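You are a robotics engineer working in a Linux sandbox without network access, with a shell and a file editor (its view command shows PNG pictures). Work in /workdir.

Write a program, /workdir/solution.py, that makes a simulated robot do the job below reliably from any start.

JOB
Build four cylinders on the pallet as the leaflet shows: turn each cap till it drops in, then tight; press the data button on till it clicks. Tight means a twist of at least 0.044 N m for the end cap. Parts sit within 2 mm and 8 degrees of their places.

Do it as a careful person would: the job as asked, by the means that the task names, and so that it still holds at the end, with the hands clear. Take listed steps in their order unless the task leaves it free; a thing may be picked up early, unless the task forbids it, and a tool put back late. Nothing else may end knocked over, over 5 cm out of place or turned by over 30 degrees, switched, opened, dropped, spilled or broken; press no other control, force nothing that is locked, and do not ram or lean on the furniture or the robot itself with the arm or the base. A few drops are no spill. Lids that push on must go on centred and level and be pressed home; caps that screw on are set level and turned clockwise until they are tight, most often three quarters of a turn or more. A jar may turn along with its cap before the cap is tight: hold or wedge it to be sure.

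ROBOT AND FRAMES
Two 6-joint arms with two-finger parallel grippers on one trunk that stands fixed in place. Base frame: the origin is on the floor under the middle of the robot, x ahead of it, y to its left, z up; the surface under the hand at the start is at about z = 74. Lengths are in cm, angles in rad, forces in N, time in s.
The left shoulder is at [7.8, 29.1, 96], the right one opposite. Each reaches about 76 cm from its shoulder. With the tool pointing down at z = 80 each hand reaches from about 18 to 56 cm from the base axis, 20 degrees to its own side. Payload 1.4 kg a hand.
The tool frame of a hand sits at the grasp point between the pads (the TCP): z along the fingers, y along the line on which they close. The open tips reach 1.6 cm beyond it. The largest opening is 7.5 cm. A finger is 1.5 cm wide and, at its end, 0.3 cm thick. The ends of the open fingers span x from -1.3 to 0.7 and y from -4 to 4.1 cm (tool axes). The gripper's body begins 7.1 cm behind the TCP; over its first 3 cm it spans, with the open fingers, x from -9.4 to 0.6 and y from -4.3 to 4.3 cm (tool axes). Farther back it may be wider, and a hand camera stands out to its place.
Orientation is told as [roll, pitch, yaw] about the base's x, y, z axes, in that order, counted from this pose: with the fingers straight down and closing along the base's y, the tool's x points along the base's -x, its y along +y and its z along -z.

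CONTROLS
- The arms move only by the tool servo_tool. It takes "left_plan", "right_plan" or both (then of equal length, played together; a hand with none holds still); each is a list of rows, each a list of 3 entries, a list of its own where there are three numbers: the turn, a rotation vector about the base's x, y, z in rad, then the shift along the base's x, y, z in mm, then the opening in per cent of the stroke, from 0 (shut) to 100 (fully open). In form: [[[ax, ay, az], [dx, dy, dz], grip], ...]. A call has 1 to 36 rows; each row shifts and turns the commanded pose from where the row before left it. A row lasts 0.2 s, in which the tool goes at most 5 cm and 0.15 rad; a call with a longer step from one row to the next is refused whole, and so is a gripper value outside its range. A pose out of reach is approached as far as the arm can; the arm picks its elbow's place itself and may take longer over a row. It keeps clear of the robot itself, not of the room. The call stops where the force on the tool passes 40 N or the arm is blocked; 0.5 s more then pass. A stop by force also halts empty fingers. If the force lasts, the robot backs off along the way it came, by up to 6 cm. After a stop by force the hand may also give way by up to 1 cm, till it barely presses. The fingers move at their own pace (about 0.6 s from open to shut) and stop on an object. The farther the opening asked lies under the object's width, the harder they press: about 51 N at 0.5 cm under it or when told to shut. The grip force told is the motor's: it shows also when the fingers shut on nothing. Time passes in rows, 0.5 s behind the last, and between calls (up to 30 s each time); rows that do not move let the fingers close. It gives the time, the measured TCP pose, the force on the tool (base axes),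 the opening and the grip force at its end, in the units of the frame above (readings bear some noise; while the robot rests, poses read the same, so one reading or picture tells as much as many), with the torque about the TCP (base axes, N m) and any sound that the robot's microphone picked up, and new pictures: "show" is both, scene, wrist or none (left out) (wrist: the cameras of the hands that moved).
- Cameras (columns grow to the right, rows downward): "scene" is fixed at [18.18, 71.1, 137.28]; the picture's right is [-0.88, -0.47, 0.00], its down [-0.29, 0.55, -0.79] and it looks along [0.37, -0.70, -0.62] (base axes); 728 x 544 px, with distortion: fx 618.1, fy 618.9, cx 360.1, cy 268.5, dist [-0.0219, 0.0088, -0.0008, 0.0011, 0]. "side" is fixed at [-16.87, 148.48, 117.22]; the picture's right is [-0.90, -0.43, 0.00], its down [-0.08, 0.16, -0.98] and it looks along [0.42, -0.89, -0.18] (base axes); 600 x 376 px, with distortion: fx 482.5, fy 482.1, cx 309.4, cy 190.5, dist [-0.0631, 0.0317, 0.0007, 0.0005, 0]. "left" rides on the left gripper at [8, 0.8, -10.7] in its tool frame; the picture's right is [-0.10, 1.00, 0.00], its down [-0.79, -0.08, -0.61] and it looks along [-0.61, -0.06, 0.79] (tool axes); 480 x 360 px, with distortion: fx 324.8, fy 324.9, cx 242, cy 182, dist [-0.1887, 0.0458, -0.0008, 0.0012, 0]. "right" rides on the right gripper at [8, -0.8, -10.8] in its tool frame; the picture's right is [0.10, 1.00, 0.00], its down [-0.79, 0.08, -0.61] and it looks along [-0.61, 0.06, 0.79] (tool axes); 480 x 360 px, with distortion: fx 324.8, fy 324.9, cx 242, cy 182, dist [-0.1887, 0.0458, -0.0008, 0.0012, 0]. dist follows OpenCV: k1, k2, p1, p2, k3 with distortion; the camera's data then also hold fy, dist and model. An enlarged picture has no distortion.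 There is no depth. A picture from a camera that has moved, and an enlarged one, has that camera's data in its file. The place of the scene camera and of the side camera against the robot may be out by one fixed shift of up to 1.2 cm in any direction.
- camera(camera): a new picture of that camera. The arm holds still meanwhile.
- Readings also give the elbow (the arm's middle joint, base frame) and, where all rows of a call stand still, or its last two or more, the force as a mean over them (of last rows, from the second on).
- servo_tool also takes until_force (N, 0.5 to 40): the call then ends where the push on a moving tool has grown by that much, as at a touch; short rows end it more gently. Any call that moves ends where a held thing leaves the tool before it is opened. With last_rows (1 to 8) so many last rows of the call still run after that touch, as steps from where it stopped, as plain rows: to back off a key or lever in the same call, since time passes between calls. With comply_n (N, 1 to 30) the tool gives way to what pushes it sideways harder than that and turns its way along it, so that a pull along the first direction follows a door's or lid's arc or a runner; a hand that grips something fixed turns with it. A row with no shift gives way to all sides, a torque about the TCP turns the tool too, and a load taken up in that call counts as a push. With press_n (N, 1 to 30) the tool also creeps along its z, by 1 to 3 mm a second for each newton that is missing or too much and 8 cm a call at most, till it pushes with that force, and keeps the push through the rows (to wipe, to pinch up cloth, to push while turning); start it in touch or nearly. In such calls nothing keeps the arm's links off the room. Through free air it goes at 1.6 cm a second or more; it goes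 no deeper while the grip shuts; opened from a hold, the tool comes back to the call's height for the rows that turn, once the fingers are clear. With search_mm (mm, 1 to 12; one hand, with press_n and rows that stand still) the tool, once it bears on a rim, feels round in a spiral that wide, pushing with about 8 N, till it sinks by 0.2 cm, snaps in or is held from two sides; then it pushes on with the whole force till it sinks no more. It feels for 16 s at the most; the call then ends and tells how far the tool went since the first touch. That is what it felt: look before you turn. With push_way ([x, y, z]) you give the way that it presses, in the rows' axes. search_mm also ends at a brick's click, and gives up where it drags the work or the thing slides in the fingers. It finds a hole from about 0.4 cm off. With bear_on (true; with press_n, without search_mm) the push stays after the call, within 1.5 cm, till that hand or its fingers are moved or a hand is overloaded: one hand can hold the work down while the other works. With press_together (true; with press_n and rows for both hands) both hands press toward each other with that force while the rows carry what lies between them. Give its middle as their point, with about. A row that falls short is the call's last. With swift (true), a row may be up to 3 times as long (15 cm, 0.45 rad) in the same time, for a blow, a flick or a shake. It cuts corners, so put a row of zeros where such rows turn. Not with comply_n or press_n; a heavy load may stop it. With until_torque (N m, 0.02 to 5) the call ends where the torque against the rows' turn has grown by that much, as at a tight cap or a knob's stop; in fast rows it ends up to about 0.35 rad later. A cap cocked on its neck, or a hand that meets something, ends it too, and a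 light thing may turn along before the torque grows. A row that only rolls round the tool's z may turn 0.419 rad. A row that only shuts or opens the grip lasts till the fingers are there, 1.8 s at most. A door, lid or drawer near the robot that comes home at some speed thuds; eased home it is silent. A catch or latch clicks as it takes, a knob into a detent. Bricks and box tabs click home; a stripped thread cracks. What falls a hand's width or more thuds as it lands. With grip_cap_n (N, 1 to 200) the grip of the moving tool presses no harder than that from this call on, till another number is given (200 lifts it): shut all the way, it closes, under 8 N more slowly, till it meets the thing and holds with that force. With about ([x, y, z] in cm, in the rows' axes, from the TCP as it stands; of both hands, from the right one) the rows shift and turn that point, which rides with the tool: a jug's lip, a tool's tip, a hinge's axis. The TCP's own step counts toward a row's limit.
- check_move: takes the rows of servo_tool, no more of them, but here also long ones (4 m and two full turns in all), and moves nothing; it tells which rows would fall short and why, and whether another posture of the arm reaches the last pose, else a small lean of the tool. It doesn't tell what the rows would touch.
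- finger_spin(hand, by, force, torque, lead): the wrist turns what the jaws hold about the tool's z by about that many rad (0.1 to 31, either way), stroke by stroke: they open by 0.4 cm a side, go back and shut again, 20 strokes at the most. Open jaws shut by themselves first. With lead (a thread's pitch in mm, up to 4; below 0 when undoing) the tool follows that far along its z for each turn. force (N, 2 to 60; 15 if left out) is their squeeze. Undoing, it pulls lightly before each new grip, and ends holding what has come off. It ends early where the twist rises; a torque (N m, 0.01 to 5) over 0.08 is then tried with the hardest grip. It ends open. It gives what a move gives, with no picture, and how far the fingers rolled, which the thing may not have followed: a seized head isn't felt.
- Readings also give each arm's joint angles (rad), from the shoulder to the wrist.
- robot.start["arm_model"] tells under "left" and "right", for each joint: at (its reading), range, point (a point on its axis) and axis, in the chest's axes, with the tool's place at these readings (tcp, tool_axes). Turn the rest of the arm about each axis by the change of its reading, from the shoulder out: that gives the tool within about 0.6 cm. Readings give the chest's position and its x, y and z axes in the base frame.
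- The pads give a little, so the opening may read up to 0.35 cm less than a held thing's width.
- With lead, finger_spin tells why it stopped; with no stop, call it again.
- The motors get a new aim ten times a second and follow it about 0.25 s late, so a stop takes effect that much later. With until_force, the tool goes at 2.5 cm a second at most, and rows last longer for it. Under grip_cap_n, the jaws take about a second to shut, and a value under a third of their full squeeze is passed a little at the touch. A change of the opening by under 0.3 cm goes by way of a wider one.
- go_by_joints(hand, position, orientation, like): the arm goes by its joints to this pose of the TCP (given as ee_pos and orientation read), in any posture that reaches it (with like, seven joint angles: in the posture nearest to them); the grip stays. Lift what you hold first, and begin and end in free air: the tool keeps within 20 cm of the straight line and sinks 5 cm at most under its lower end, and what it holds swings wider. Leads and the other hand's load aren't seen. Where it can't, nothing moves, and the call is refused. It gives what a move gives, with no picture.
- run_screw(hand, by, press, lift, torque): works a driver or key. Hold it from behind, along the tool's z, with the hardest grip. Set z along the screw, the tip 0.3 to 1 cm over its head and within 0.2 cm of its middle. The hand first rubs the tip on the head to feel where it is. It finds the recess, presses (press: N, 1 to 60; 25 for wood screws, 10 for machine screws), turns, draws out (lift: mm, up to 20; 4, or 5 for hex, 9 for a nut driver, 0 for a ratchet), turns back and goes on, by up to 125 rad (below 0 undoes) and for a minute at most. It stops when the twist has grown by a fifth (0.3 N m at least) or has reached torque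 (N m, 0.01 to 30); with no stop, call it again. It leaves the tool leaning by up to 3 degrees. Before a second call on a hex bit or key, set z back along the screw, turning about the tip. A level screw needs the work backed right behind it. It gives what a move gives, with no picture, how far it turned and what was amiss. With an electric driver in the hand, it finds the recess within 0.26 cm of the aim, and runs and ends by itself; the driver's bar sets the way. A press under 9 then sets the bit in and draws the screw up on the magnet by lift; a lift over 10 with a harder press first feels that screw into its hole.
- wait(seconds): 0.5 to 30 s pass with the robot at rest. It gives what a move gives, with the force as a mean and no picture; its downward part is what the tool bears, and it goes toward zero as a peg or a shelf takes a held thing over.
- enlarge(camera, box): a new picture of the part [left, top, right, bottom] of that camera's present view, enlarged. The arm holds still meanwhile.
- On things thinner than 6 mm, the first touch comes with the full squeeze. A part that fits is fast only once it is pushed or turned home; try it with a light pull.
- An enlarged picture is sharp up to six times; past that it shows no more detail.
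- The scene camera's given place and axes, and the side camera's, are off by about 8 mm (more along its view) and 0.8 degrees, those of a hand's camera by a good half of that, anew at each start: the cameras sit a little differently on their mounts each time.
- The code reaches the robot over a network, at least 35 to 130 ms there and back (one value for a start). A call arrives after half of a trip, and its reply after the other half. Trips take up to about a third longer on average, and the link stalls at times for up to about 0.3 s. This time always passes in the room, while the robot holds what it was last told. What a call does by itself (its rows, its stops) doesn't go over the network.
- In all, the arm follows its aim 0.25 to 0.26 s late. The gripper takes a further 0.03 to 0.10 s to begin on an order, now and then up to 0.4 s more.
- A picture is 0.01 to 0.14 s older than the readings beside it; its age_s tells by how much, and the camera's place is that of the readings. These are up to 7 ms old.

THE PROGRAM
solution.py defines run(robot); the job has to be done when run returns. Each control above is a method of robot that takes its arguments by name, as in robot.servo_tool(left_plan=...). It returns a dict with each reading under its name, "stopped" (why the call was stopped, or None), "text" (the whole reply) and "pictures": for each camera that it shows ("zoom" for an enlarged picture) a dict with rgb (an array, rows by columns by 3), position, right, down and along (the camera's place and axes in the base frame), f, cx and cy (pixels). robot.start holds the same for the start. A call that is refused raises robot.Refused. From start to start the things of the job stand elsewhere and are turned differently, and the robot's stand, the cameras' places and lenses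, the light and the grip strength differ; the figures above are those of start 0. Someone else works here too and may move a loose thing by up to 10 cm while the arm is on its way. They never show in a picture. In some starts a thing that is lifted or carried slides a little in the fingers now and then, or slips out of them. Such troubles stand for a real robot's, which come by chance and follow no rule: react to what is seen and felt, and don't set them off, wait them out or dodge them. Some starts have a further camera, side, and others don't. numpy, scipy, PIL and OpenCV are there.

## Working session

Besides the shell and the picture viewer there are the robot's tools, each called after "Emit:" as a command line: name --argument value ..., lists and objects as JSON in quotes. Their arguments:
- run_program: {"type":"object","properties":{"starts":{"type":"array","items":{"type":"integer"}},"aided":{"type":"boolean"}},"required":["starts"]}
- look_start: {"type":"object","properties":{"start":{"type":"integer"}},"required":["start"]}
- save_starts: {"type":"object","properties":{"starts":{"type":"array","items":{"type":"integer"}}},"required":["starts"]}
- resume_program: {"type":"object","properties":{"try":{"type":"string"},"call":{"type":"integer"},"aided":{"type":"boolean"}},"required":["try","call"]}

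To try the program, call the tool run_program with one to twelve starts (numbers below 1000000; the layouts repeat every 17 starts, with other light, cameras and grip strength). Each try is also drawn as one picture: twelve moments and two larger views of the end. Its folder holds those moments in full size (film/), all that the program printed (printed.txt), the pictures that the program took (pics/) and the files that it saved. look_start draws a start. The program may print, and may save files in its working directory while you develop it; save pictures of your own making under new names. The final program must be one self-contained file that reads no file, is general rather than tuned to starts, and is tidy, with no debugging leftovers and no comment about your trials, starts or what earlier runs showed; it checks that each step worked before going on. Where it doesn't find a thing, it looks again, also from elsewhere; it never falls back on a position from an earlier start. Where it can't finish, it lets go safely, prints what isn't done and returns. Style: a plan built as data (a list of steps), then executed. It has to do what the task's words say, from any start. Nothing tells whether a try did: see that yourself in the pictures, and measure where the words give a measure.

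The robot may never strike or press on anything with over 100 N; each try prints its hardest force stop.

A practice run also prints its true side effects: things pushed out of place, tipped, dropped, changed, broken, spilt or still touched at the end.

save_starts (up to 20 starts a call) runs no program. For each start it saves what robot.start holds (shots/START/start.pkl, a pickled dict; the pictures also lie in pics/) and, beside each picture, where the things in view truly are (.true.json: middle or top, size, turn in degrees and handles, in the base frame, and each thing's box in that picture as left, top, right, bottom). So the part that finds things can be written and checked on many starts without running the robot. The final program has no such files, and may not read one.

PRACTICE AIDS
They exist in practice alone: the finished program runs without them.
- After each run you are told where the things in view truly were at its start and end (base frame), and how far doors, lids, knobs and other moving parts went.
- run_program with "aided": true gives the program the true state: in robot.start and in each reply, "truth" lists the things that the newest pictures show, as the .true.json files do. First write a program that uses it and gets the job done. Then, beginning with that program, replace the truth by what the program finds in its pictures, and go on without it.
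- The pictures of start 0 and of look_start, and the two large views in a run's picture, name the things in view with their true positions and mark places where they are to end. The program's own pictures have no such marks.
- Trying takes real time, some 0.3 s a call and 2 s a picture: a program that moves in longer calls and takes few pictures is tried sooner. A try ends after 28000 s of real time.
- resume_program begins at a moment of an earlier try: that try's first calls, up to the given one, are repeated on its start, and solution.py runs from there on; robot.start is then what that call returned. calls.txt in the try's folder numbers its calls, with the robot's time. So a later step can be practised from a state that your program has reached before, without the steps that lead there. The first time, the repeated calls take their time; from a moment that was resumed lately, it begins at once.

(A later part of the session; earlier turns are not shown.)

```bash
cd /workdir && sed -n 283,297p src/e_job.py; cat src/b_vision.py
```

```text
        for misses in range(12):
            aim = -drift / (misses + 0.6) + 0.06 * (misses > 3) * heading(2.4 * misses)
            off = self.hover(hand, place, off, aim, 0.07, sunk)
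            sunk = max(off[2] + depth, 0.0)
            hand.move(hand.pose.shifted(-UP * sunk), pace=0.4)
            landed = self.offset(hand, place)
            say("peck", kind.name, landed, np.degrees(hand.part.axis[:2]), tr(hand.part.p))
            if landed[2] < -0.4 * depth:
                return
            ray = hand.part.p - hand.camera.p  # resting on the rim, it shows exactly where it came down
            drift += np.clip(landed - landed[2] * ray / ray[2] - off, -0.12, 0.12) * [1, 1, 0]
        hand.move(hand.pose.shifted(UP * (sunk + 0.9)), pace=0.8)
        raise Trouble(f"the {kind.name} would not go in")

    def let_go(self, hand, place):


# -------------------------------------------------------------------------------------- seeing

class Shot:
    """An enlarged picture, which has no distortion, and the pose of the camera that took it."""

    def __init__(self, picture, camera):
        self.rgb = np.asarray(picture["rgb"], np.float32)
        self.camera = camera
        self.f = float(picture["f"])
        self.centre = np.array([picture["cx"], picture["cy"]], float)
        self.size = np.array(self.rgb.shape[1::-1])
        self.tones = None

    def project(self, points):
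        seen = (np.asarray(points, float) - self.camera.p) @ self.camera.R
        return seen[..., :2] / np.maximum(seen[..., 2:], 1e-3) * self.f + self.centre

    def on_plane(self, pixel, z):
        """The point at height z that shows at the pixel; far away if the ray does not sink."""
        ray = self.camera.R @ np.r_[(np.asarray(pixel) - self.centre) / self.f, 1.0]
        return self.camera.p + ray * (z - self.camera.p[2]) / min(ray[2], -1e-3)

    def scale(self, point):
        """Pixels to the cm at the point."""
        return self.f / max((point - self.camera.p) @ self.camera.axis, 1.0)

    def shows(self, pixels, margin=4.0):
        return ((pixels > margin) & (pixels < self.size - 1 - margin)).all(-1)

    def colours(self):
        """Hue (degrees, -60 to 300), saturation and value, with the colour cast taken out."""
        if self.tones is None:
            rgb = cv2.GaussianBlur(self.rgb, (0, 0), 0.7)
            few = rgb[::4, ::4].reshape(-1, 3)
            grey = few[(np.ptp(few, axis=1) < 0.16 * few.max(1)) & (few.max(1) > 90)]
            if len(grey) > 200:
                cast = np.median(grey, 0)
                rgb = rgb * np.clip(cast.mean() / cast, 0.94, 1.06).astype(np.float32)
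            hue, saturation, value = cv2.split(cv2.cvtColor(rgb, cv2.COLOR_RGB2HSV))
            self.tones = (hue + 60) % 360 - 60, saturation, value
        return self.tones

    def wire(self, point):
        """A picture in which brass wire near the point stands out as ridges."""
        hue, saturation, _ = self.colours()
        brass = 100 * np.exp(-((hue - 40) / 12) ** 4) * np.clip(saturation / 0.45, 0, 1) ** 2
        thick = max(0.028 * self.scale(point), 0.7)
        return cv2.GaussianBlur(brass, (0, 0), thick) - cv2.GaussianBlur(brass, (0, 0), 2.5 * thick)

    def from_above(self, xs, ys, z):
        """The picture laid flat on a level plane: rows along x, columns along y."""
        grid = np.stack(np.broadcast_arrays(xs[:, None], ys[None, :], z), -1)
        pixels = self.project(grid)
        return sample(self.rgb, pixels), self.shows(pixels)


def sample(image, pixels):
    pixels = np.clip(pixels, -1e4, 1e4).astype(np.float32)
    return cv2.remap(image, pixels[..., 0], pixels[..., 1], cv2.INTER_LINEAR,
                     borderMode=cv2.BORDER_REPLICATE)


def visible_part(shot, outline, pose, solids):
    """The samples that the shot shows: their points, pixels, outward normals and cues."""
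    points = pose @ outline[:, :3]
    pixels = shot.project(points)
    along = unit(shot.project(points + 0.01 * outline[:, 3:6] @ pose.R.T) - pixels)
    normals = along[:, ::-1] * [1, -1]
    outward = shot.project(points + 0.01 * outline[:, 6:9] @ pose.R.T) - pixels
    normals *= np.where((outward * normals).sum(1) < 0, -1, 1)[:, None]
    keep = shot.shows(pixels) & ~hidden(points, shot.camera.p, solids)
    return points[keep], pixels[keep], normals[keep], outline[keep, 9:]


def edge_strength(gradient, cues):
    """How well colour gradients [sample, place, rgb] match the samples' cues."""
    return np.where(cues.any(1)[:, None], (gradient * cues[:, None]).sum(2),
                    0.8 * np.linalg.norm(gradient, axis=2))


def nearest_edges(image, pixels, normals, cues, reach):
    """How far along each normal the best edge (in a grey picture: ridge) lies; NaN for none."""
    steps = np.arange(-np.ceil(reach) - 3, np.ceil(reach) + 3.1, 0.5)
    across = pixels[:, None] + steps[None, :, None] * normals[:, None]
    along = (normals[:, ::-1] * [1, -1])[:, None]
    profile = sum(sample(image, across + k * along) for k in (-1.5, 0.0, 1.5)) / 3
    if image.ndim == 2:
        strength = gaussian_filter1d(profile, 1.5, axis=1)
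    else:
        strength = edge_strength(2 * gaussian_filter1d(profile, 2.0, axis=1, order=1), cues)
    before, here, after = strength[:, :-2], strength[:, 1:-1], strength[:, 2:]
    steps = steps[1:-1]
    peak = (here >= before) & (here > after) & (here > 1.6) & (np.abs(steps) <= reach)
    score = np.where(peak, np.sqrt(np.abs(here)) * np.exp(-1.5 * (steps / reach) ** 2), 0.0)
    best = np.arange(len(pixels)), score.argmax(1)
    bend = np.minimum(before[best] - 2 * here[best] + after[best], -1e-6)
    found = steps[best[1]] + 0.25 * (before[best] - after[best]) / bend
    return np.where(score[best] > 0, found, np.nan)


@dataclass
class Match:
    """A fitted pose; `quality` is the share of the visible outline that lies on edges."""
    pose: Pose
    quality: float = 0.0
    samples: int = 0

    @property
    def weight(self):
        return (self.quality - 0.45) * self.samples

    def good(self, least=0.55):
        return self.quality >= least and self.samples >= 18


def fit(views, start, prior, spread, reach):
    """Pulls outlines onto the edges in pictures.

    A view is (shot, image, outline_for(eye), solids_for(pose)). The pose is kept near the prior
    by `spread`: three lengths and three angles in the thing's own axes. `reach` is in cm.
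    """
    pose, weight = start, np.asarray(spread, float) ** -2
    for share in (1.0, 1.0, 0.6, 0.4, 0.25, 0.0, 0.0, None):
        rows, misses, reaches = [], [], []
        for shot, image, outline_for, solids_for in views:
            points, pixels, normals, cues = visible_part(
                shot, outline_for(pose.inv() @ shot.camera.p), pose, solids_for(pose))
            if len(points) < 8:
                continue
            span = max(2.5, max((share or 0.0) * reach, 0.04) * shot.scale(pose.p))
            motions = [np.broadcast_to(a, points.shape) for a in pose.R.T]
            motions += [np.cross(a, points - pose.p) for a in pose.R.T]
            rows.append(np.stack([((shot.project(points + 1e-3 * m) - pixels) * normals).sum(1)
                                  for m in motions], 1) * 1e3)
            misses.append(nearest_edges(image, pixels, normals, cues, span))
            reaches.append(np.full(len(points), span))
        if not rows:
            return Match(start)
        slopes, miss, span = np.vstack(rows), np.concatenate(misses), np.concatenate(reaches)
        found, miss = np.isfinite(miss), np.nan_to_num(miss)
        if share is None:
            return Match(pose, float((found & (np.abs(miss) < 0.45 * span)).mean()), len(miss))
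        off = np.r_[(pose.p - prior.p) @ pose.R, rotvec(prior.R.T @ pose.R)]
        step = np.zeros(6)
        for tight in (1.0, 0.5, 0.33, 0.25):
            noise = np.maximum(tight * span, 0.7)
            trust = found / (1 + ((miss - slopes @ step) / noise) ** 2) ** 2 / noise ** 2
            trust *= min(1.0, 120 / len(miss))
            step = np.linalg.solve(slopes.T @ (slopes * trust[:, None]) + np.diag(weight),
                                   slopes.T @ (trust * miss) - weight * off)
        pose = pose @ Pose(step[:3], rot(step[3:]))


def best_shift(shot, image, outline, pose, solids, radius, plane):
    """Slides the outline in the plane of two axes; returns its best score and the pose that has it."""
    points, _, normals, cues = visible_part(shot, outline, pose, solids)
    if len(points) < 8:
        return 0.0, pose
    scale = shot.scale(pose.p)
    pace = max(1.0, 0.035 * scale, radius * scale / 22)
    steps = np.arange(-np.ceil(radius * scale / pace), np.ceil(radius * scale / pace) + 1) * pace / scale
    shifts = np.stack(np.meshgrid(steps, steps), -1).reshape(-1, 2) @ plane.T
    places = shot.project(points[:, None] + shifts[None])
    if image.ndim == 2:
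        strength = sample(image, places)
    else:
        soft = cv2.GaussianBlur(image, (0, 0), 0.6 * pace)
        aside = pace * normals[:, None]
        strength = edge_strength(sample(soft, places + aside) - sample(soft, places - aside), cues)
    score = (strength / (np.abs(strength) + 14.0)).mean(0)
    score -= 0.03 * (shifts ** 2).sum(1) / steps[-1] ** 2
    return float(score.max()), pose.shifted(shifts[score.argmax()])


def fit_part(shot, kind, guess, spread, radius, solids=()):
    """Fits a part that lies within `radius` of the guess, as the shot sees it."""
    coil = kind is SPRING and unit(shot.camera.p - guess.p) @ guess.axis < 0.92    # from above it is a tube
    image, outline_for = (shot.wire(guess.p), lambda eye: coil_outline()) if coil else (shot.rgb, kind.outline)
    view = shot, image, outline_for, lambda pose: kind.solids(pose) + list(solids)
    reach = 0.1 if coil else 0.14
    matches = [fit([view], guess, guess, spread, reach)]
    if not matches[0].good(0.8):
        outline = outline_for(guess.inv() @ shot.camera.p)
        starts = [best_shift(shot, image, outline, guess @ Pose(R=rot(UP * spin)),
                             kind.solids(guess) + list(solids), radius, shot.camera.R[:, :2])
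                  for spin in np.arange(12 if coil else 1) * PI / 6]
        matches += [fit([view], start, Pose(guess.p, start.R), spread, reach)
                    for _, start in sorted(starts, key=lambda s: -s[0])[:3]]
    return max(matches, key=lambda match: match.quality)


def fit_fingers(views):
    """Fits the fingers, in the tool frame, to views from a camera whose place is roughly known."""
    matches = []
    for (shot, image, outline_for, _), nearer in itertools.product(views, (0.0, 0.8, -0.8)):
        guess = Pose(nearer * unit(shot.camera.p))
        match = Match(best_shift(shot, image, outline_for(None), guess, [], 1.8, shot.camera.R[:, :2])[1])
        for reach in (0.4, 0.15):
            match = fit(views, match.pose, Pose(), [0.5, 0.5, 0.5, 0.005, 0.005, 0.005], reach)
        matches.append(match)
    return max(matches, key=lambda match: match.quality)


def fit_pallet(shots, filled, guess, spread, reach, solids=()):
    views = [(shot, shot.rgb, lambda eye: pallet_outline(filled, eye),
              lambda pose: pallet_solids(pose, filled) + list(solids)) for shot in shots]
    return fit(views, guess, guess, spread, reach)


def settle_pallet(shot, filled, guess, solids):
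    """Fits the pallet from a rough guess."""
    for reach in (0.6, 0.45, 0.3):
        match = fit_pallet([shot], filled, guess, [1, 1, 1.5, 0.06, 0.06, 0.06], reach, solids)
        guess = match.pose
    return match


def pallet_near(shot, filled, guess, radius, solids):
    """The best match of the pallet within the radius and 7 degrees of the guess, however much is hidden."""
    outline = pallet_outline(filled, guess.inv() @ shot.camera.p)
    poses = [guess @ Pose(R=rot(UP * yaw)) for yaw in np.linspace(-0.12, 0.12, 9)]
    starts = [best_shift(shot, shot.rgb, outline, pose, pallet_solids(pose, filled) + solids, radius, pose.R[:, :2])
              for pose in poses]
    best = Match(guess)
    for _, start in sorted(starts, key=lambda start: -start[0])[:4]:
        if not best.good(0.8):
            best = max(best, settle_pallet(shot, filled, start, solids), key=lambda match: match.quality)
    return best


def ring_scores(shot, xs, ys, z, radius, cue):
    """For each point of a level plane, how much of a circle about it is an edge (0 to 1).

    The cue is 1 where the outside is the lighter, -1 where it is the darker, 0 for any change.
    """
    pace = xs[1] - xs[0]
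    flat, shown = shot.from_above(xs, ys, z)
    flat = cv2.GaussianBlur(flat, (0, 0), 0.9)
    slope = cv2.Sobel(flat, -1, 0, 1) + 1j * cv2.Sobel(flat, -1, 1, 0)
    slope = slope.mean(2) if cue else (slope ** 2).mean(2)
    slope *= shown / (np.abs(slope) + (14.0 if cue else 400.0))
    offsets = np.arange(-int(radius / pace) - 3, int(radius / pace) + 4) * pace
    around = offsets[:, None] + 1j * offsets[None, :]
    band = np.exp(-((np.abs(around) - radius) / pace) ** 2)
    kernel = band / band.sum() * np.exp(1j * np.angle(around) * (1 if cue else 2)) * (cue or 1)
    return sum(cv2.filter2D(part(slope).astype(np.float32), -1, part(kernel).astype(np.float32),
                            borderType=cv2.BORDER_CONSTANT) for part in (np.real, np.imag))


def peaks(scores, apart, least, most):
    """The places of the highest local maxima."""
    top = (scores >= cv2.dilate(scores, np.ones((apart, apart)))) & (scores > least)
    places = np.argwhere(top)
    chosen = []
    for place in places[np.argsort(-scores[top])]:
        if all(np.abs(place - other).max() > apart // 2 for other in chosen):
            chosen.append(place)
        if len(chosen) == most:
            break
    return chosen


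def pallet_candidates(shot, filled, area, most=2):
    """Scores and poses within the area at which the pockets, or what is in them, match the picture."""
    pace, rim = 0.15, 60
    xs, ys = (np.arange(low - rim * pace, high + rim * pace, pace) for low, high in area)
    looks = [(PLATE, POCKET_RADIUS, 1) if not parts
             else (PLATE - POCKET_DEPTH + 2.8, 2.0, -1) if parts[-1] is CAP
             else (PLATE - POCKET_DEPTH + 2.5, 1.95, 0) for parts in filled[:PIN]]
    rings = {}
    for look in set(looks):
        scores = ring_scores(shot, xs, ys, *look)
        rings[look] = cv2.dilate(scores, np.ones((5, 5))) + 0.2 * cv2.blur(scores, (3, 3))
    best = np.full((len(xs) - 2 * rim, len(ys) - 2 * rim), -9.0, np.float32)
    yaws = np.zeros_like(best)
    for yaw in np.arange(0.0, 2 * PI, 0.04):
        total = 0.0
        for look, centre in zip(looks, POCKETS):
            i, j = (rim + (rot(UP * yaw) @ np.r_[centre, 0.0])[:2] / pace).round().astype(int)
            total = total + rings[look][i:i + best.shape[0], j:j + best.shape[1]]
        yaws[total > best] = yaw
        best = np.maximum(best, total)
    return [(best[i, j], Pose([xs[i + rim], ys[j + rim], PLATE], rot(UP * yaws[i, j])))
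            for i, j in peaks(best, 13, 0.7, most)]


def station_middle(shot, pallet):
    """The y midway between the two yellow tapes; the pallet's, if they do not show."""
    xs, ys = pallet.p[0] + np.arange(-15.0, 15.0, 0.5), pallet.p[1] + np.arange(-45.0, 45.0, 0.25)
    pixels = shot.project(np.stack(np.broadcast_arrays(xs[:, None], ys[None, :], TABLE), -1))
    hue, saturation, _ = (sample(tone, pixels) for tone in shot.colours())
    yellow = ((np.abs(hue - 56) < 12) & (saturation > 0.35) & shot.shows(pixels)).mean(0)
    yellow, apart = gaussian_filter1d(yellow, 2.0), int(2 * STATION / 0.25)
    both = yellow[:-apart] + yellow[apart:]
    return float(ys[both.argmax()] + STATION if both.max() > 0.25 else pallet.p[1])


def around(point, reach):
    return [(value - reach, value + reach) for value in point[:2]]


def cap_candidates(shot, area):
    pace = 0.1
    xs, ys = (np.arange(low - 2.5, high + 2.5, pace) for low, high in area)
    z = TABLE + CAP.height
    rims = cv2.dilate(ring_scores(shot, xs, ys, z, 1.97, -1), np.ones((3, 3)))
    holes = cv2.dilate(ring_scores(shot, xs, ys, z, 0.45, 1), np.ones((5, 5)))
    return [np.array([xs[i], ys[j], TABLE]) for i, j in peaks(np.minimum(rims, holes), 25, 0.33, 8)]


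def candidates(shot, kind, area=WORK_AREA):
    """Places on the table within the area where the picture suggests a part of this kind."""
    if kind is CAP:
        return cap_candidates(shot, area)
    hue, saturation, value = shot.colours()
    mask = ((hue > kind.hue[0]) & (hue < kind.hue[1]) & (saturation > kind.pallor)
            & (value * saturation > 14)).astype(np.uint8)
    middle = TABLE + 0.45 * kind.height
    scale = shot.scale(shot.on_plane(shot.size * [0.5, 0.3], middle))
    gap = int((0.6 if kind is SPRING else 0.25) * scale) * 2 + 1
    mask = cv2.morphologyEx(mask, cv2.MORPH_CLOSE, cv2.getStructuringElement(cv2.MORPH_ELLIPSE, (gap, gap)))
    if kind in (BUTTON, SPRING):       # their colour is near that of the tape on the table
        depth = cv2.distanceTransform(mask, cv2.DIST_L2, 5)
        spots = [(place[::-1], depth[tuple(place)] ** 2 * PI)
                 for place in peaks(depth, int(kind.radius * scale) * 2 + 1, 0.3 * kind.radius * scale, 30)]
    else:
        _, _, stats, centres = cv2.connectedComponentsWithStats(mask)
        spots = zip(centres[1:], stats[1:, cv2.CC_STAT_AREA])
    places = []
    for pixel, size in spots:
        point = shot.on_plane(pixel, middle)
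        share = size / (PI * (kind.radius * shot.scale(point)) ** 2)
        if ((0.5 if kind is BUTTON else 0.3) < share < 2.8
                and all(low < value < high for value, (low, high) in zip(point, area))):
            places.append(np.r_[point[:2], TABLE])
    return places


def has_its_colour(shot, kind, pose):
    """Whether the part's top, where it is fitted, has the colour of its kind."""
    if kind is SPRING:
        points = coil_outline()[:, :3]
    else:
        radius, z = {CAP: (1.2, 0.8), BUTTON: (0.85, 1.33), WIDE_BARREL: (1.87, 2.5),
                     NARROW_BARREL: (1.87, 2.5)}.get(kind, (0.7 * kind.radius, 0.42))
        points = circle(radius, z, 24)
    pixels = shot.project(pose @ points)[None]
    hue, saturation, value = (sample(tone, pixels)[0] for tone in shot.colours())
    if kind is CAP:
        around = sample(shot.colours()[2], shot.project(pose @ circle(2.9, 0.0, 24))[None])
        return bool(np.median(saturation) < 0.2 and (pose.p[2] > PLATE or np.median(value) > np.percentile(around, 40)))
    return bool(((hue > kind.hue[0] - 3) & (hue < kind.hue[1] + 3)
                 & (saturation > 0.8 * kind.pallor)).mean() > 0.45)


def told_pose(picture):
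    """The pose of a picture's camera, as the robot tells it."""
    u, _, v = np.linalg.svd(np.array([picture[axis] for axis in ("right", "down", "along")]).T)
    return Pose(picture["position"], u @ v)


class Eye:
    """A camera that takes enlarged pictures. Its pose is put right by level things that it sees."""

    def __init__(self, robot, name):
        picture = robot.start["pictures"][name]
        self.robot, self.name = robot, name
        self.camera = told_pose(picture)
        self.f = float(picture["f"])
        self.centre = np.array([picture["cx"], picture["cy"]], float)
        self.bulge = np.array(picture.get("dist", np.zeros(2)))[:2]
        self.size = np.array(np.shape(picture["rgb"])[1::-1], float)

    def call(self, control, **arguments):
        try:
            return control(**arguments)
        except self.robot.Refused as refusal:
            raise Trouble(f"the robot refused a call: {refusal}") from refusal

    def enlarge(self, middle, width):
        half = self.size / 2 * np.clip(width / self.size[0], 1 / 6, 1.0)
        middle = np.clip(middle, half, self.size - half)
        box = [int(round(value)) for value in np.r_[middle - half, middle + half]]
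        picture = self.call(self.robot.enlarge, camera=self.name, box=box)["pictures"]["zoom"]
        return Shot(picture, self.viewpoint(picture))

    def viewpoint(self, picture):
        return self.camera

    def pixel(self, point):
        seen = self.camera.inv() @ point
        flat = seen[:2] / max(seen[2], 1.0)
        square = min(flat @ flat, 1.5)
        return self.centre + self.f * flat * (1 + self.bulge[0] * square + self.bulge[1] * square ** 2)

    def look(self, *balls):
        """The whole view, or the part of it that holds these (middle, radius) balls."""
        if not balls:
            return self.enlarge(self.size / 2, self.size[0])
        corners = np.array([self.pixel(middle) + side * radius * self.f / norm(middle - self.camera.p)
                            for middle, radius in balls for side in (1, -1)])
        return self.enlarge((corners.min(0) + corners.max(0)) / 2,
                            (np.ptp(corners, axis=0) / self.size).max() * self.size[0])

    def solids(self):
        """What of the robot itself hides the view."""
        return []

    def level(self, seen, z):
        """Takes note that a thing seen at this pose stands upright at z; returns its true pose."""
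        turn = turn_onto(seen.axis, UP)
        change = Pose().turned(turn, seen.p).shifted(UP * (z - seen.p[2]))
        self.camera = change @ self.camera
        return change @ seen

    def grounded(self, point):
        """Where the line of sight through the point meets the table."""
        ray = point - self.camera.p
        return self.camera.p + ray * (TABLE - self.camera.p[2]) / ray[2]

    def find_pallet(self, shot, filled, area, facing):
        """The best match of the pallet within the area, turned by halves so as to face that way."""
        best, askew = Match(Pose()), copy.copy(shot)
        for tilts in ([UP * 0.0], circle(0.07, 0.0, 6)):   # the camera may be tilted against its reading
            guesses = []
            for tilt in tilts:
                change = Pose().turned(rot(tilt), shot.camera.p)
                askew.camera = change @ shot.camera
                guesses += [(score, change.inv() @ pose) for score, pose in pallet_candidates(askew, filled, area)]
            for _, guess in sorted(guesses, key=lambda guess: -guess[0])[:4]:
                if guess.R[:, 0] @ facing < 0:
                    guess = guess @ Pose(R=rot(UP * PI))
                close = self.look((guess.p, 10.0)) if shot.scale(guess.p) < 12 else shot
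                match = settle_pallet(close, filled, guess, self.solids())
                if match.samples > 80 and match.quality > best.quality:
                    best = match
                if best.good(0.7):
                    return best
        return best

    def examine(self, shot, kind, place, slack, screen):
        """The match of a part that stands about at this place on the table, or None."""
        if shot.scale(place) < 24 / kind.radius or not shot.shows(shot.project(place), 2.5 * shot.scale(place)):
            shot = self.look(kind.ball(place, 0.7))
        spread, solids = [slack, slack, slack, 0.04, 0.04, 1.0], self.solids() + screen
        match = fit_part(shot, kind, Pose(place), spread, 0.6, solids)
        for nearer in (0.0, 1.2, -1.2):
            if match.good(0.33) and not match.good(0.78):
                guess = match.pose.shifted(nearer * unit(shot.camera.p - match.pose.p))
                match = max(match, fit_part(shot, kind, guess, spread, 0.3, solids), key=lambda m: m.quality)
        upright = match.pose.tilt < 0.15 and abs(match.pose.p[2] - TABLE) < 3.2 * slack
        return match if match.good(0.68) and upright and has_its_colour(shot, kind, match.pose) else None
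```

```bash
cd /workdir && cat src/a_base.py; cat src/d_route.py
```

```text
"""Builds four cylinders on the workpiece pallet, in the order of the leaflet.

Every part and the pallet are found by fitting their outlines to enlarged pictures. The arms'
readings are only good for coarse moves, so each grasp and each fit is steered by the hand's own
camera, which sees the fingers, the held part and its place in one picture.

Lengths are in cm, angles in rad, in the robot's base frame.
"""
import copy
import functools
import itertools
import re
from dataclasses import dataclass

import cv2
import numpy as np
from scipy.ndimage import gaussian_filter1d
from scipy.optimize import linear_sum_assignment
from scipy.spatial import ConvexHull
from scipy.spatial.transform import Rotation

PI = np.pi
UP = np.array([0.0, 0.0, 1.0])
DOWNWARD = np.diag([-1.0, 1.0, -1.0])      # the tool's axes with the fingers straight down
TABLE = 74.0
CRUISE = 86.5                              # the height at which the hands travel
HOVER = 5.0                                # the distance from which a part is looked at
WORK_AREA = ((15.5, 80.0), (-50.0, 50.0))
STATION = 30.0                             # from the middle of the work place to either yellow tape
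BEAM = ((-20.0, -42.0, 80.0), (16.0, 42.0, 85.5))      # the corners of the frame that bears the arms

# The pallet, in its own frame, whose origin is the foot of the pin.
PLATE = 78.15
PLATE_HALF = (5.655, 8.385)
PLATE_CORNER = 1.02
PLATE_THICKNESS = 1.45
POCKETS = ((3.357, 5.622), (-3.357, -5.622), (3.357, -5.622), (-3.357, 5.622))
POCKET_RADIUS = 2.09
POCKET_DEPTH = 0.7
BARREL_TOP = 1.8
PIN = len(POCKETS)                         # the pin counts as the fifth place

# The hand, in the tool frame.
STROKE = 7.5
TIP_Z, TIP_NEAR, TIP_FAR = 1.6, 0.55, -0.65
JOINTS = [0, 1, 3, 4, 5, 6]                # which of the joint readings belong to real joints
STIFFNESS = np.array([8e3, 8e3, 8e3, 1e3, 1e3, 1e3])   # of the joints, N cm per rad
PLAY = np.radians([0.5, 1.0, 1.5, 3.0, 3.0, 3.0])      # how far the joints may stand off their readings

# What the colour does across an edge, going outward: a gradient in RGB, or ANY.
ANY = np.zeros(3)
LIGHTER = np.full(3, 0.5)
DARKER = -LIGHTER
BRASSIER = np.array([0.7, 0.0, -0.7])


class Trouble(Exception):
    """A step did not go as it should."""


# ------------------------------------------------------------------------------------ geometry

def unit(v):
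    return v / np.maximum(np.linalg.norm(v, axis=-1, keepdims=True), 1e-9)


def norm(v):
    return float(np.linalg.norm(v))


def wrap(angle):
    return (angle + PI) % (2 * PI) - PI


def rot(vector):
    return cv2.Rodrigues(np.asarray(vector, float))[0]


def rotvec(matrix):
    return Rotation.from_matrix(matrix).as_rotvec()


def heading(angle):
    return np.array([np.cos(angle), np.sin(angle), 0.0])


def bearing(v):
    return float(np.arctan2(v[1], v[0]))


def turn_onto(a, b):
    """The shortest rotation that takes the direction a to the direction b."""
    axis = np.cross(a, b)
    return rot(unit(axis) * np.arctan2(norm(axis), a @ b))


def tool_axes(yaw, lean):
    """Fingers that close level and point down, leaning away from the robot toward the yaw."""
    return rot(UP * yaw) @ rot([0.0, -lean, 0.0]) @ DOWNWARD


def yaw_and_lean(axes):
    yaw = bearing(np.cross(axes[:, 1], UP))
    return yaw, float(np.arctan2(axes[:, 2] @ heading(yaw), -axes[2, 2]))


class Pose:
    """A rigid transform; `@` chains poses or maps points."""

    def __init__(self, p=(0.0, 0.0, 0.0), R=None):
        self.p = np.array(p, float)
        self.R = np.eye(3) if R is None else np.array(R, float)

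    def __matmul__(self, other):
        if isinstance(other, Pose):
            return Pose(self.p + self.R @ other.p, self.R @ other.R)
        return np.asarray(other, float) @ self.R.T + self.p

    def inv(self):
        return Pose(-self.p @ self.R, self.R.T)

    def shifted(self, by):
        return Pose(self.p + by, self.R)

    def turned(self, rotation, about):
        return Pose(about + rotation @ (self.p - about), rotation @ self.R)

    @property
    def axis(self):
        return self.R[:, 2]

    @property
    def tilt(self):
        return float(np.arccos(np.clip(self.R[2, 2], -1.0, 1.0)))


def circle(radius, z, count=12):
    angles = np.arange(count) * 2 * PI / count
    return np.stack([radius * np.cos(angles), radius * np.sin(angles), np.full(count, z)], 1)


def solid(points, margin=0.0):
    """The convex hull of the points, as rows [n, d] with n.x + d <= 0 inside."""
    planes = np.unique(ConvexHull(points).equations.round(5), axis=0)
    return planes - [0.0, 0.0, 0.0, margin]


def drum(pose, radius, low, high):
    """A cylinder about the pose's axis, as a solid."""
    normals = np.vstack([circle(1.0, 0.0, 16), UP, -UP]) @ pose.R.T
    reach = np.r_[np.full(16, radius), high, -low]
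    return np.column_stack([normals, -normals @ pose.p - reach])


def box_distance(points, low, high):
    beyond = np.maximum(np.subtract(low, points), np.subtract(points, high))
    return np.linalg.norm(beyond.clip(0.0), axis=-1) + beyond.max(-1).clip(None, 0.0)


def hidden(points, eye, solids):
    """Which of the points lie behind or inside one of the solids, seen from the eye."""
    result = np.zeros(len(points), bool)
    for planes in solids:
        outside = points @ planes[:, :3].T + planes[:, 3]
        slope = (eye - points) @ planes[:, :3].T
        crossing = -outside / np.where(np.abs(slope) < 1e-9, 1e-9, slope)
        enters = np.where(slope < 0, crossing, 0.0).max(1).clip(0.0)
        leaves = np.where(slope >= 0, crossing, 1.0).min(1).clip(None, 1.0)
        result |= enters < leaves
    return result


# ------------------------------------------------------------------------------------ outlines
# An outline is an array of samples [point, tangent, outward, cue] in the thing's own frame.

def arc(radius, z, cue, middle=0.0, half=PI, centre=(0.0, 0.0)):
    count = max(8, int(half / PI * (20 + 16 * radius)))
    angles = middle + half * ((2 * np.arange(count) + 1) / count - 1)
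    outward = np.stack([np.cos(angles), np.sin(angles), np.zeros(count)], 1)
    return np.hstack([np.r_[centre, z] + radius * outward, np.cross(UP, outward), outward,
                      np.tile(cue, (count, 1))])


def segment(a, b, outward, cue, count=10):
    a, b = np.array(a, float), np.array(b, float)
    points = a + (np.arange(count)[:, None] + 0.5) / count * (b - a)
    return np.hstack([points, np.tile(np.r_[unit(b - a), outward, cue], (count, 1))])


def round_outline(edges, eye, centre=(0.0, 0.0, 0.0)):
    """The outline of a turned part; its near and far arcs and its flanks face the eye."""
    centre = np.array(centre, float)
    toward = bearing(eye - centre)
    pieces = []
    for where, radius, z, cue in edges:
        spread = np.arccos(min(radius / max(norm((eye - centre)[:2]), 1e-3), 0.95))
        if where == "flanks":
            for outward in (heading(toward + spread), heading(toward - spread)):
                pieces.append(segment(radius * outward + UP * z[0], radius * outward + UP * z[1],
                                      outward, cue, int(4 + 4 * (z[1] - z[0]))))
        else:
            middle, half = {"ring": (0.0, PI), "near": (toward, 0.92 * spread),
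                            "far": (toward + PI, 0.97 * (PI - spread))}[where]
            pieces.append(arc(radius, z, cue, middle, half))
    outline = np.vstack(pieces)
    outline[:, :3] += centre
    return outline


def coil_outline(count=240):
    """The spring's wire: three and a half rising turns, and a level half turn at either end."""
    turns = np.linspace(0.0, 4.5, count)
    outward = np.stack([np.cos(2 * PI * turns), np.sin(2 * PI * turns), np.zeros(count)], 1)
    points = 0.705 * outward + np.outer(np.interp(turns, [0.5, 4.0], [0.04, 1.56]), UP)
    return np.hstack([points, unit(np.gradient(points, axis=0)), outward, np.zeros((count, 3))])


def pallet_outline(filled, eye):
    """The plate, by its lower edge on the near sides, and each pocket or what stands in it."""
    (hx, hy), corner = PLATE_HALF, PLATE_CORNER
    half = np.array([[hx, corner - hy, 0], [hx, hy - corner, 0], [hx - corner, hy, 0], [corner - hx, hy, 0]])
    corners = np.vstack([half, -half])
    pieces = []
    for a, b in zip(corners, np.roll(corners, -1, 0)):
        outward = unit(np.cross(b - a, UP))
        down, cue = (UP * PLATE_THICKNESS, DARKER) if (eye - a) @ outward > 0 else (0.0, ANY)
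        pieces.append(segment(a - down, b - down, outward, cue, int(2 + 2 * norm(b - a))))
    for centre, parts in zip(POCKETS, filled):
        if not parts:
            pieces.append(arc(POCKET_RADIUS, 0.0, LIGHTER, centre=centre))
            continue
        edges = [("near", 2.055, POCKET_DEPTH, ANY), ("flanks", 2.0, (0.9, 2.3), ANY)]
        edges += ([("far", 2.0, POCKET_DEPTH + CAP.seat + CAP.height, ANY)] if parts[-1] is CAP
                  else [("far", 2.0, 2.5, ANY), ("ring", 1.258, 2.32, DARKER)])
        pieces.append(round_outline(edges, eye, np.r_[centre, -POCKET_DEPTH]))
    return np.vstack(pieces + [round_outline(kind.edges[:3], eye) for kind in filled[PIN]])


def pallet_solids(pose, filled):
    """What stands on the pallet and hides its edges."""
    solids = [drum(pose @ Pose(np.r_[centre, 0.0]), 1.88, 0.0, 2.2 if parts[-1] is CAP else 1.7)
              for centre, parts in zip(POCKETS, filled) if parts]
    return solids + [drum(pose, 1.0, 0.1, 1.15)] * bool(filled[PIN])


def pallet_screen(pose, filled):
    """The pallet and what stands on it, taken generously, as what hides the table behind."""
    hx, hy = np.add(PLATE_HALF, 0.5)
    body = solid(pose @ list(itertools.product((-hx, hx), (-hy, hy), (TABLE - PLATE, 0.3))))
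    return [body] + [drum(pose @ Pose(np.r_[centre, 0.0]), 2.5, 0.0, 2.5)
                     for centre, parts in zip(POCKETS, filled) if parts]


def finger_corners(side, width):
    """One finger, as the corners of a convex body in the tool frame."""
    corners = np.array([[TIP_NEAR, 0, TIP_Z], [TIP_FAR, 0, TIP_Z], [TIP_NEAR, 0.29, TIP_Z],
                        [TIP_FAR, 0.25, TIP_Z], [0.6, 0.76, -1.1], [-3.1, 0.3, -1.1],
                        [0.6, 0, -1.1], [-3.1, 0, -1.1]])
    root = np.array([[0.7, 0, -6.4], [0.7, 2.9, -6.4], [-8.0, 0, -6.4], [-8.0, 1.5, -6.4]])
    return [(body + [0, width / 2, 0]) * [1, side, 1]
            for body in (corners, np.vstack([corners[4:], root]))]


def finger_outline(width):
    pieces = []
    for s in (1, -1):
        y = s * width / 2
        tip, knee, root = (np.array(corner) for corner in (
            [TIP_NEAR, y + s * 0.29, TIP_Z], [0.6, y + s * 0.76, -1.1], [0.65, y + s * 1.76, -3.5]))
        pieces += [segment(tip + 0.1 * (knee - tip), knee + 0.1 * (tip - knee), [0, s, 0], LIGHTER, 16),
                   segment(knee + 0.1 * (root - knee), root, [0, s, 0], LIGHTER, 16),
                   segment([TIP_NEAR, y + s * 0.05, TIP_Z], [TIP_NEAR, y + s * 0.22, TIP_Z], UP, LIGHTER, 5)]
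    return np.vstack(pieces)


# --------------------------------------------------------------------------------------- parts

@dataclass(eq=False)
class Kind:
    """A kind of part. Its own frame lies in the middle of its underside."""
    name: str
    count: int
    radius: float
    height: float
    width: float               # between the fingers
    bite: float                # how far the fingertips reach below its top
    squeeze: float             # N
    span: float                # the opening at which the fingertips bear on its top
    mouth: float               # its height over the plate when it meets the rim of its place,
    let_go: float              # when the fingers may open,
    seat: float                # and when it is home
    hue: tuple = None          # degrees
    pallor: float = 0.4        # the least saturation of its colour
    edges: tuple = ()          # (where, radius, z, cue)
    bodies: tuple = ()         # (radius, low, high) of what hides its own edges
    foot: float = 0.0          # the height from which it has its full radius

    def outline(self, eye):
        return round_outline(self.edges, eye)

    def solids(self, pose):
        return [drum(pose, *body) for body in self.bodies]

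    def ball(self, place, margin):
        """A ball about the part as it stands at the place."""
        return place + UP * self.height / 2, np.hypot(self.radius, self.height / 2) + margin

    def hull(self, pose, margin=0.0):
        return drum(pose, self.radius + margin, self.foot - margin, self.height + margin)


def barrel(name, hue, pallor, bore):
    return Kind(name, count=2, radius=2.0, height=2.5, width=4.0, bite=1.2, squeeze=30.0, span=3.3,
                mouth=0.0, let_go=-POCKET_DEPTH, seat=-POCKET_DEPTH, hue=hue, pallor=pallor, edges=(
                    ("flanks", 2.0, (0.2, 2.3), ANY), ("near", 2.0, 0.06, ANY), ("far", 1.995, 2.5, ANY),
                    ("near", 2.005, 2.48, ANY), ("ring", 1.258, 2.32, DARKER), ("ring", bore, 2.295, LIGHTER)))


def piston(name, hue, radius):
    return Kind(name, count=2, radius=radius, height=2.2, width=0.82, bite=0.7, squeeze=15.0, span=0.1,
                mouth=1.62, let_go=0.8, seat=-0.43, hue=hue, bodies=((0.36, 0.5, 2.1),), edges=(
                    ("flanks", 0.407, (0.7, 2.0), ANY), ("near", radius, 0.01, ANY),
                    ("far", radius, 0.43, ANY), ("ring", 0.149, 2.2, ANY), ("far", 0.36, 2.18, ANY)))


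WIDE_BARREL = barrel("wide-bore barrel", (13, 31), 0.5, 1.028)
NARROW_BARREL = barrel("narrow-bore barrel", (112, 162), 0.33, 0.83)
LARGE_PISTON = piston("large piston", (-14, 11), 1.0)
SMALL_PISTON = piston("small piston", (30, 50), 0.793)
SPRING = Kind("spring", count=4, radius=0.75, height=1.6, width=1.5, bite=0.55, squeeze=14.0, span=1.1,
              mouth=1.78, let_go=1.05, seat=0.0, hue=(29, 50), pallor=0.17, edges=(
                  ("far", 0.75, 1.52, -BRASSIER), ("near", 0.75, 0.08, -BRASSIER),
                  ("near", 0.66, 1.52, BRASSIER), ("far", 0.66, 0.08, BRASSIER)))
BUTTON = Kind("data button", count=1, radius=1.11, height=1.34, width=2.2, bite=0.65, squeeze=40.0, span=0.6,
              mouth=0.62, let_go=0.0, seat=0.0, hue=(46, 66), edges=(
                  ("flanks", 1.108, (0.2, 1.1), ANY), ("near", 1.108, 0.02, ANY), ("far", 1.108, 1.23, ANY),
                  ("ring", 0.604, 1.34, DARKER), ("ring", 0.701, 1.34, LIGHTER)))
CAP = Kind("end cap", count=4, radius=2.0, height=0.8, width=4.0, bite=0.25, squeeze=30.0, span=2.0,
           mouth=1.82, let_go=1.82, seat=1.45, foot=0.47, edges=(
               ("far", 2.023, 0.778, ANY), ("near", 2.023, 0.755, ANY), ("near", 2.023, 0.45, ANY),
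               ("near", 0.472, 0.77, ANY)))
KINDS = (BUTTON, WIDE_BARREL, NARROW_BARREL, LARGE_PISTON, SMALL_PISTON, SPRING, CAP)


# -------------------------------------------------------------------------------------- routes

LEANS = np.r_[np.arange(-0.6, 0.85, 0.1), 0.85, 0.9]
STEEPEST = 0.82                            # with more lean the camera is too low to see into the pallet
SWINGS = np.arange(-1.75, 1.76, 0.25)      # the hand's yaw beyond the line from its shoulder
NOTCH = PI / 6                             # how much farther a cap is turned for each try on its barrel
GAPE = 1.6                                 # how much wider than a part the fingers open for it


@dataclass(eq=False)
class Loose:
    """A part that stands on the table."""
    kind: Kind
    place: np.ndarray


@dataclass
class Carry:
    """One hand takes a part at one yaw and puts it down at another; its lean stays the same."""
    cost: float
    hand: Hand
    lean: float
    take: float
    put: float
    to: np.ndarray


class Room:
    """What a hand has to keep clear of: the robot, the pallet, the parts and the next work places."""

    def __init__(self, middle, pallet, filled, loose, tried):
        self.middle, self.pallet, self.tried, self.known = middle, pallet, tried, {}
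        posts = [[*part.place[:2], part.kind.radius, TABLE + part.kind.height] for part in loose]
        posts += [[*(pallet @ np.r_[centre, 0.0])[:2], parts[0].radius, PLATE + parts[-1].seat + parts[-1].height]
                  for centre, parts in zip(POCKETS + ((0.0, 0.0),), filled) if parts]
        self.posts, self.screen = np.reshape(posts, (-1, 4)), pallet_screen(pallet, filled)

    def clearance(self, hand, pose, opening, at):
        """The least gap about the hand, leaving out what stands at the point that it works on."""
        balls = hand_points(opening, hand.sign)
        points, radii = pose @ balls[:, :3], balls[:, 3]
        posts = self.posts[np.linalg.norm(self.posts[:, :2] - at[:2], axis=1) > 1.5, None]
        aside = np.linalg.norm(points[:, :2] - posts[..., :2], axis=-1) - posts[..., 2]
        gaps = [box_distance(points, *BEAM) - 0.4,
                np.linalg.norm((points - hand.base)[:, :2], axis=1) - 8.0,
                np.where(balls[:, 2] < -5.0, points[:, 2] - TABLE - 0.5, np.inf),
                *box_distance(np.stack([aside, points[:, 2] - posts[..., 3]], -1), -np.inf, 0.0)]
        if at[2] < TABLE + 1.0:
            half = np.r_[np.add(PLATE_HALF, 0.1), 0.0]
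            gaps.append(box_distance(self.pallet.inv() @ points, -half - 5.0 * UP, half))
        return float((np.min(gaps, axis=0) - radii).min())

    def trespass(self, hand, pose, opening):
        """How much of the hand is low beyond the tapes, where other people's things stand."""
        balls = hand_points(opening, hand.sign)
        points = pose @ balls[:, :3]
        depth = np.minimum(np.abs(points[:, 1] - self.middle) - STATION - 0.5, TABLE + 7.5 - points[:, 2])
        return float((depth + balls[:, 3]).clip(0.0, 2.0).mean())

    def strain(self, hand, kind, place, swing, lean):
        """How awkward it is to hold the part at the place in this way; infinite where it can't be."""
        yaw = bearing(place - hand.base) + swing
        pose = grasp_pose(kind, place, yaw, lean)
        on_table = place[2] < TABLE + 1.0
        above = backed_off(pose, HOVER) if on_table else pose.shifted(UP * 3.0)
        if not (hand.reaches(pose, 0.8) and hand.reaches(above, 0.3) and (on_table or lean < STEEPEST)):
            return np.inf
        gap = min(self.clearance(hand, pose, kind.width + GAPE, place),
                  self.clearance(hand, above, kind.width + GAPE, place) - 0.7)
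        if on_table and place[0] > self.pallet.p[0] + 4.0:     # the leaflet may lean right behind it
            body = pose @ np.array([[-9.4, -4.3, -7.1], [-9.4, 4.3, -7.1]]) - place
            gap = min(gap, max(0.3, (3.5 + 0.3 * body[:, 2] - body[:, 0]).min()))
        sight_line = np.linspace(place, above @ hand.mount.p, 12)
        gap = min(gap, box_distance(sight_line, *BEAM).min() - 0.5 * kind.radius - 0.3)
        if gap < 0.1:
            return np.inf
        failures = sum(other is hand and norm(at - place) < 3.0 and abs(wrap(turn - yaw)) < 0.3
                       for other, at, turn in self.tried)
        strain = (0.35 * swing ** 2 + 2.0 * max(0.0, 1.4 - gap) ** 2 + 0.3 * failures
                  + max(hand.unease(pose), hand.unease(above))
                  + 4.0 * self.trespass(hand, pose, kind.width + GAPE))
        if on_table and norm(place - self.pallet.p) < 22.0:
            rim = place + circle(kind.radius, kind.height / 2)
            strain += 6.0 * hidden(rim, backed_off(pose, 2.0) @ hand.mount.p, self.screen).mean() ** 2
        return strain

    def sweep(self, hand, place, lean):
        """The strain of the best range of swings for turning a cap at the place, and these swings."""
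        ranges = [NOTCH * (notches / 2 - np.arange(notches + 1)) for notches in (3, 2, 1)]
        return min(((max(self.strain(hand, CAP, place, swing, lean) for swing in swings[[0, -1]])
                     + 0.7 * (4 - len(swings)), swings) for swings in ranges), key=lambda pair: pair[0])

    def stance(self, hand, kind, place, swing, lean):
        """A swing and a lean, as near to these as may be, at which the hand is at ease at the place."""
        return min(itertools.product(swing * np.array([1.0, 0.85, 0.7, 0.55]), LEANS[LEANS > lean - 0.06]),
                   key=lambda way: self.strain(hand, kind, place, *way) + 4.0 * norm(np.subtract(way, (swing, lean))))

    def best_yaws(self, hand, kind, place):
        """For each lean, the least strain and the yaw that has it."""
        key = hand.name, kind.name, tuple(place)
            if kind is CAP and place[2] > TABLE + 1.0:
                best = [(strain, swings[0]) for strain, swings in (self.sweep(hand, place, lean) for lean in LEANS)]
            else:
                straight = wrap(-bearing(place - hand.base))       # square to the beam
                best = [min((self.strain(hand, kind, place, swing, lean), swing) for swing in [*SWINGS, straight])
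                        for lean in LEANS]
            self.known[key] = [(strain, bearing(place - hand.base) + swing) for strain, swing in best]

    def carries(self, hands, kind, start, end):
        """The ways to take a part from one place to another, the best first."""
        ways = []
        for hand in hands:
            takes, puts = self.best_yaws(hand, kind, start), self.best_yaws(hand, kind, end)
            for lean, (first, take), (second, put) in zip(LEANS, takes, puts):
                cost = first + second + abs(lean - 0.2) + 4.0 * max(0.0, lean - 0.35) ** 2
                if end[2] > TABLE + 1.0:       # a fit is seen best with a little lean
                    cost += 8.0 * max(0.0, lean - 0.35) ** 2 + 6.0 * max(0.0, 0.1 - lean)
                ways.append(Carry(cost + 0.01 * norm(end - hand.base), hand, lean, take, put, end))
        return sorted((way for way in ways if way.cost < np.inf), key=lambda way: way.cost)

    def free_spots(self, places, near, most, least_room):
        """Open spots between the given places on the table, the roomy and the near ones first."""
        spots = []
        for a, b in itertools.combinations_with_replacement(places, 2):
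            spot = (a + b) / 2
            room = min([norm(spot[:2] - post[:2]) - post[2] for post in self.posts]
                       + [box_distance((self.pallet.inv() @ spot)[:2], -np.array(PLATE_HALF), PLATE_HALF)])
            if room > least_room and 24.0 < spot[0] < self.pallet.p[0] + 4.0 and abs(spot[1] - self.middle) < 25.0:
                spots.append((norm(spot - near) - 3.0 * min(room, 7.0), len(spots), spot))
        chosen = []
        for *_, spot in sorted(spots):
            if len(chosen) < most and all(norm(spot - other) > 7.0 for other in chosen):
                chosen.append(spot)
        return chosen
```

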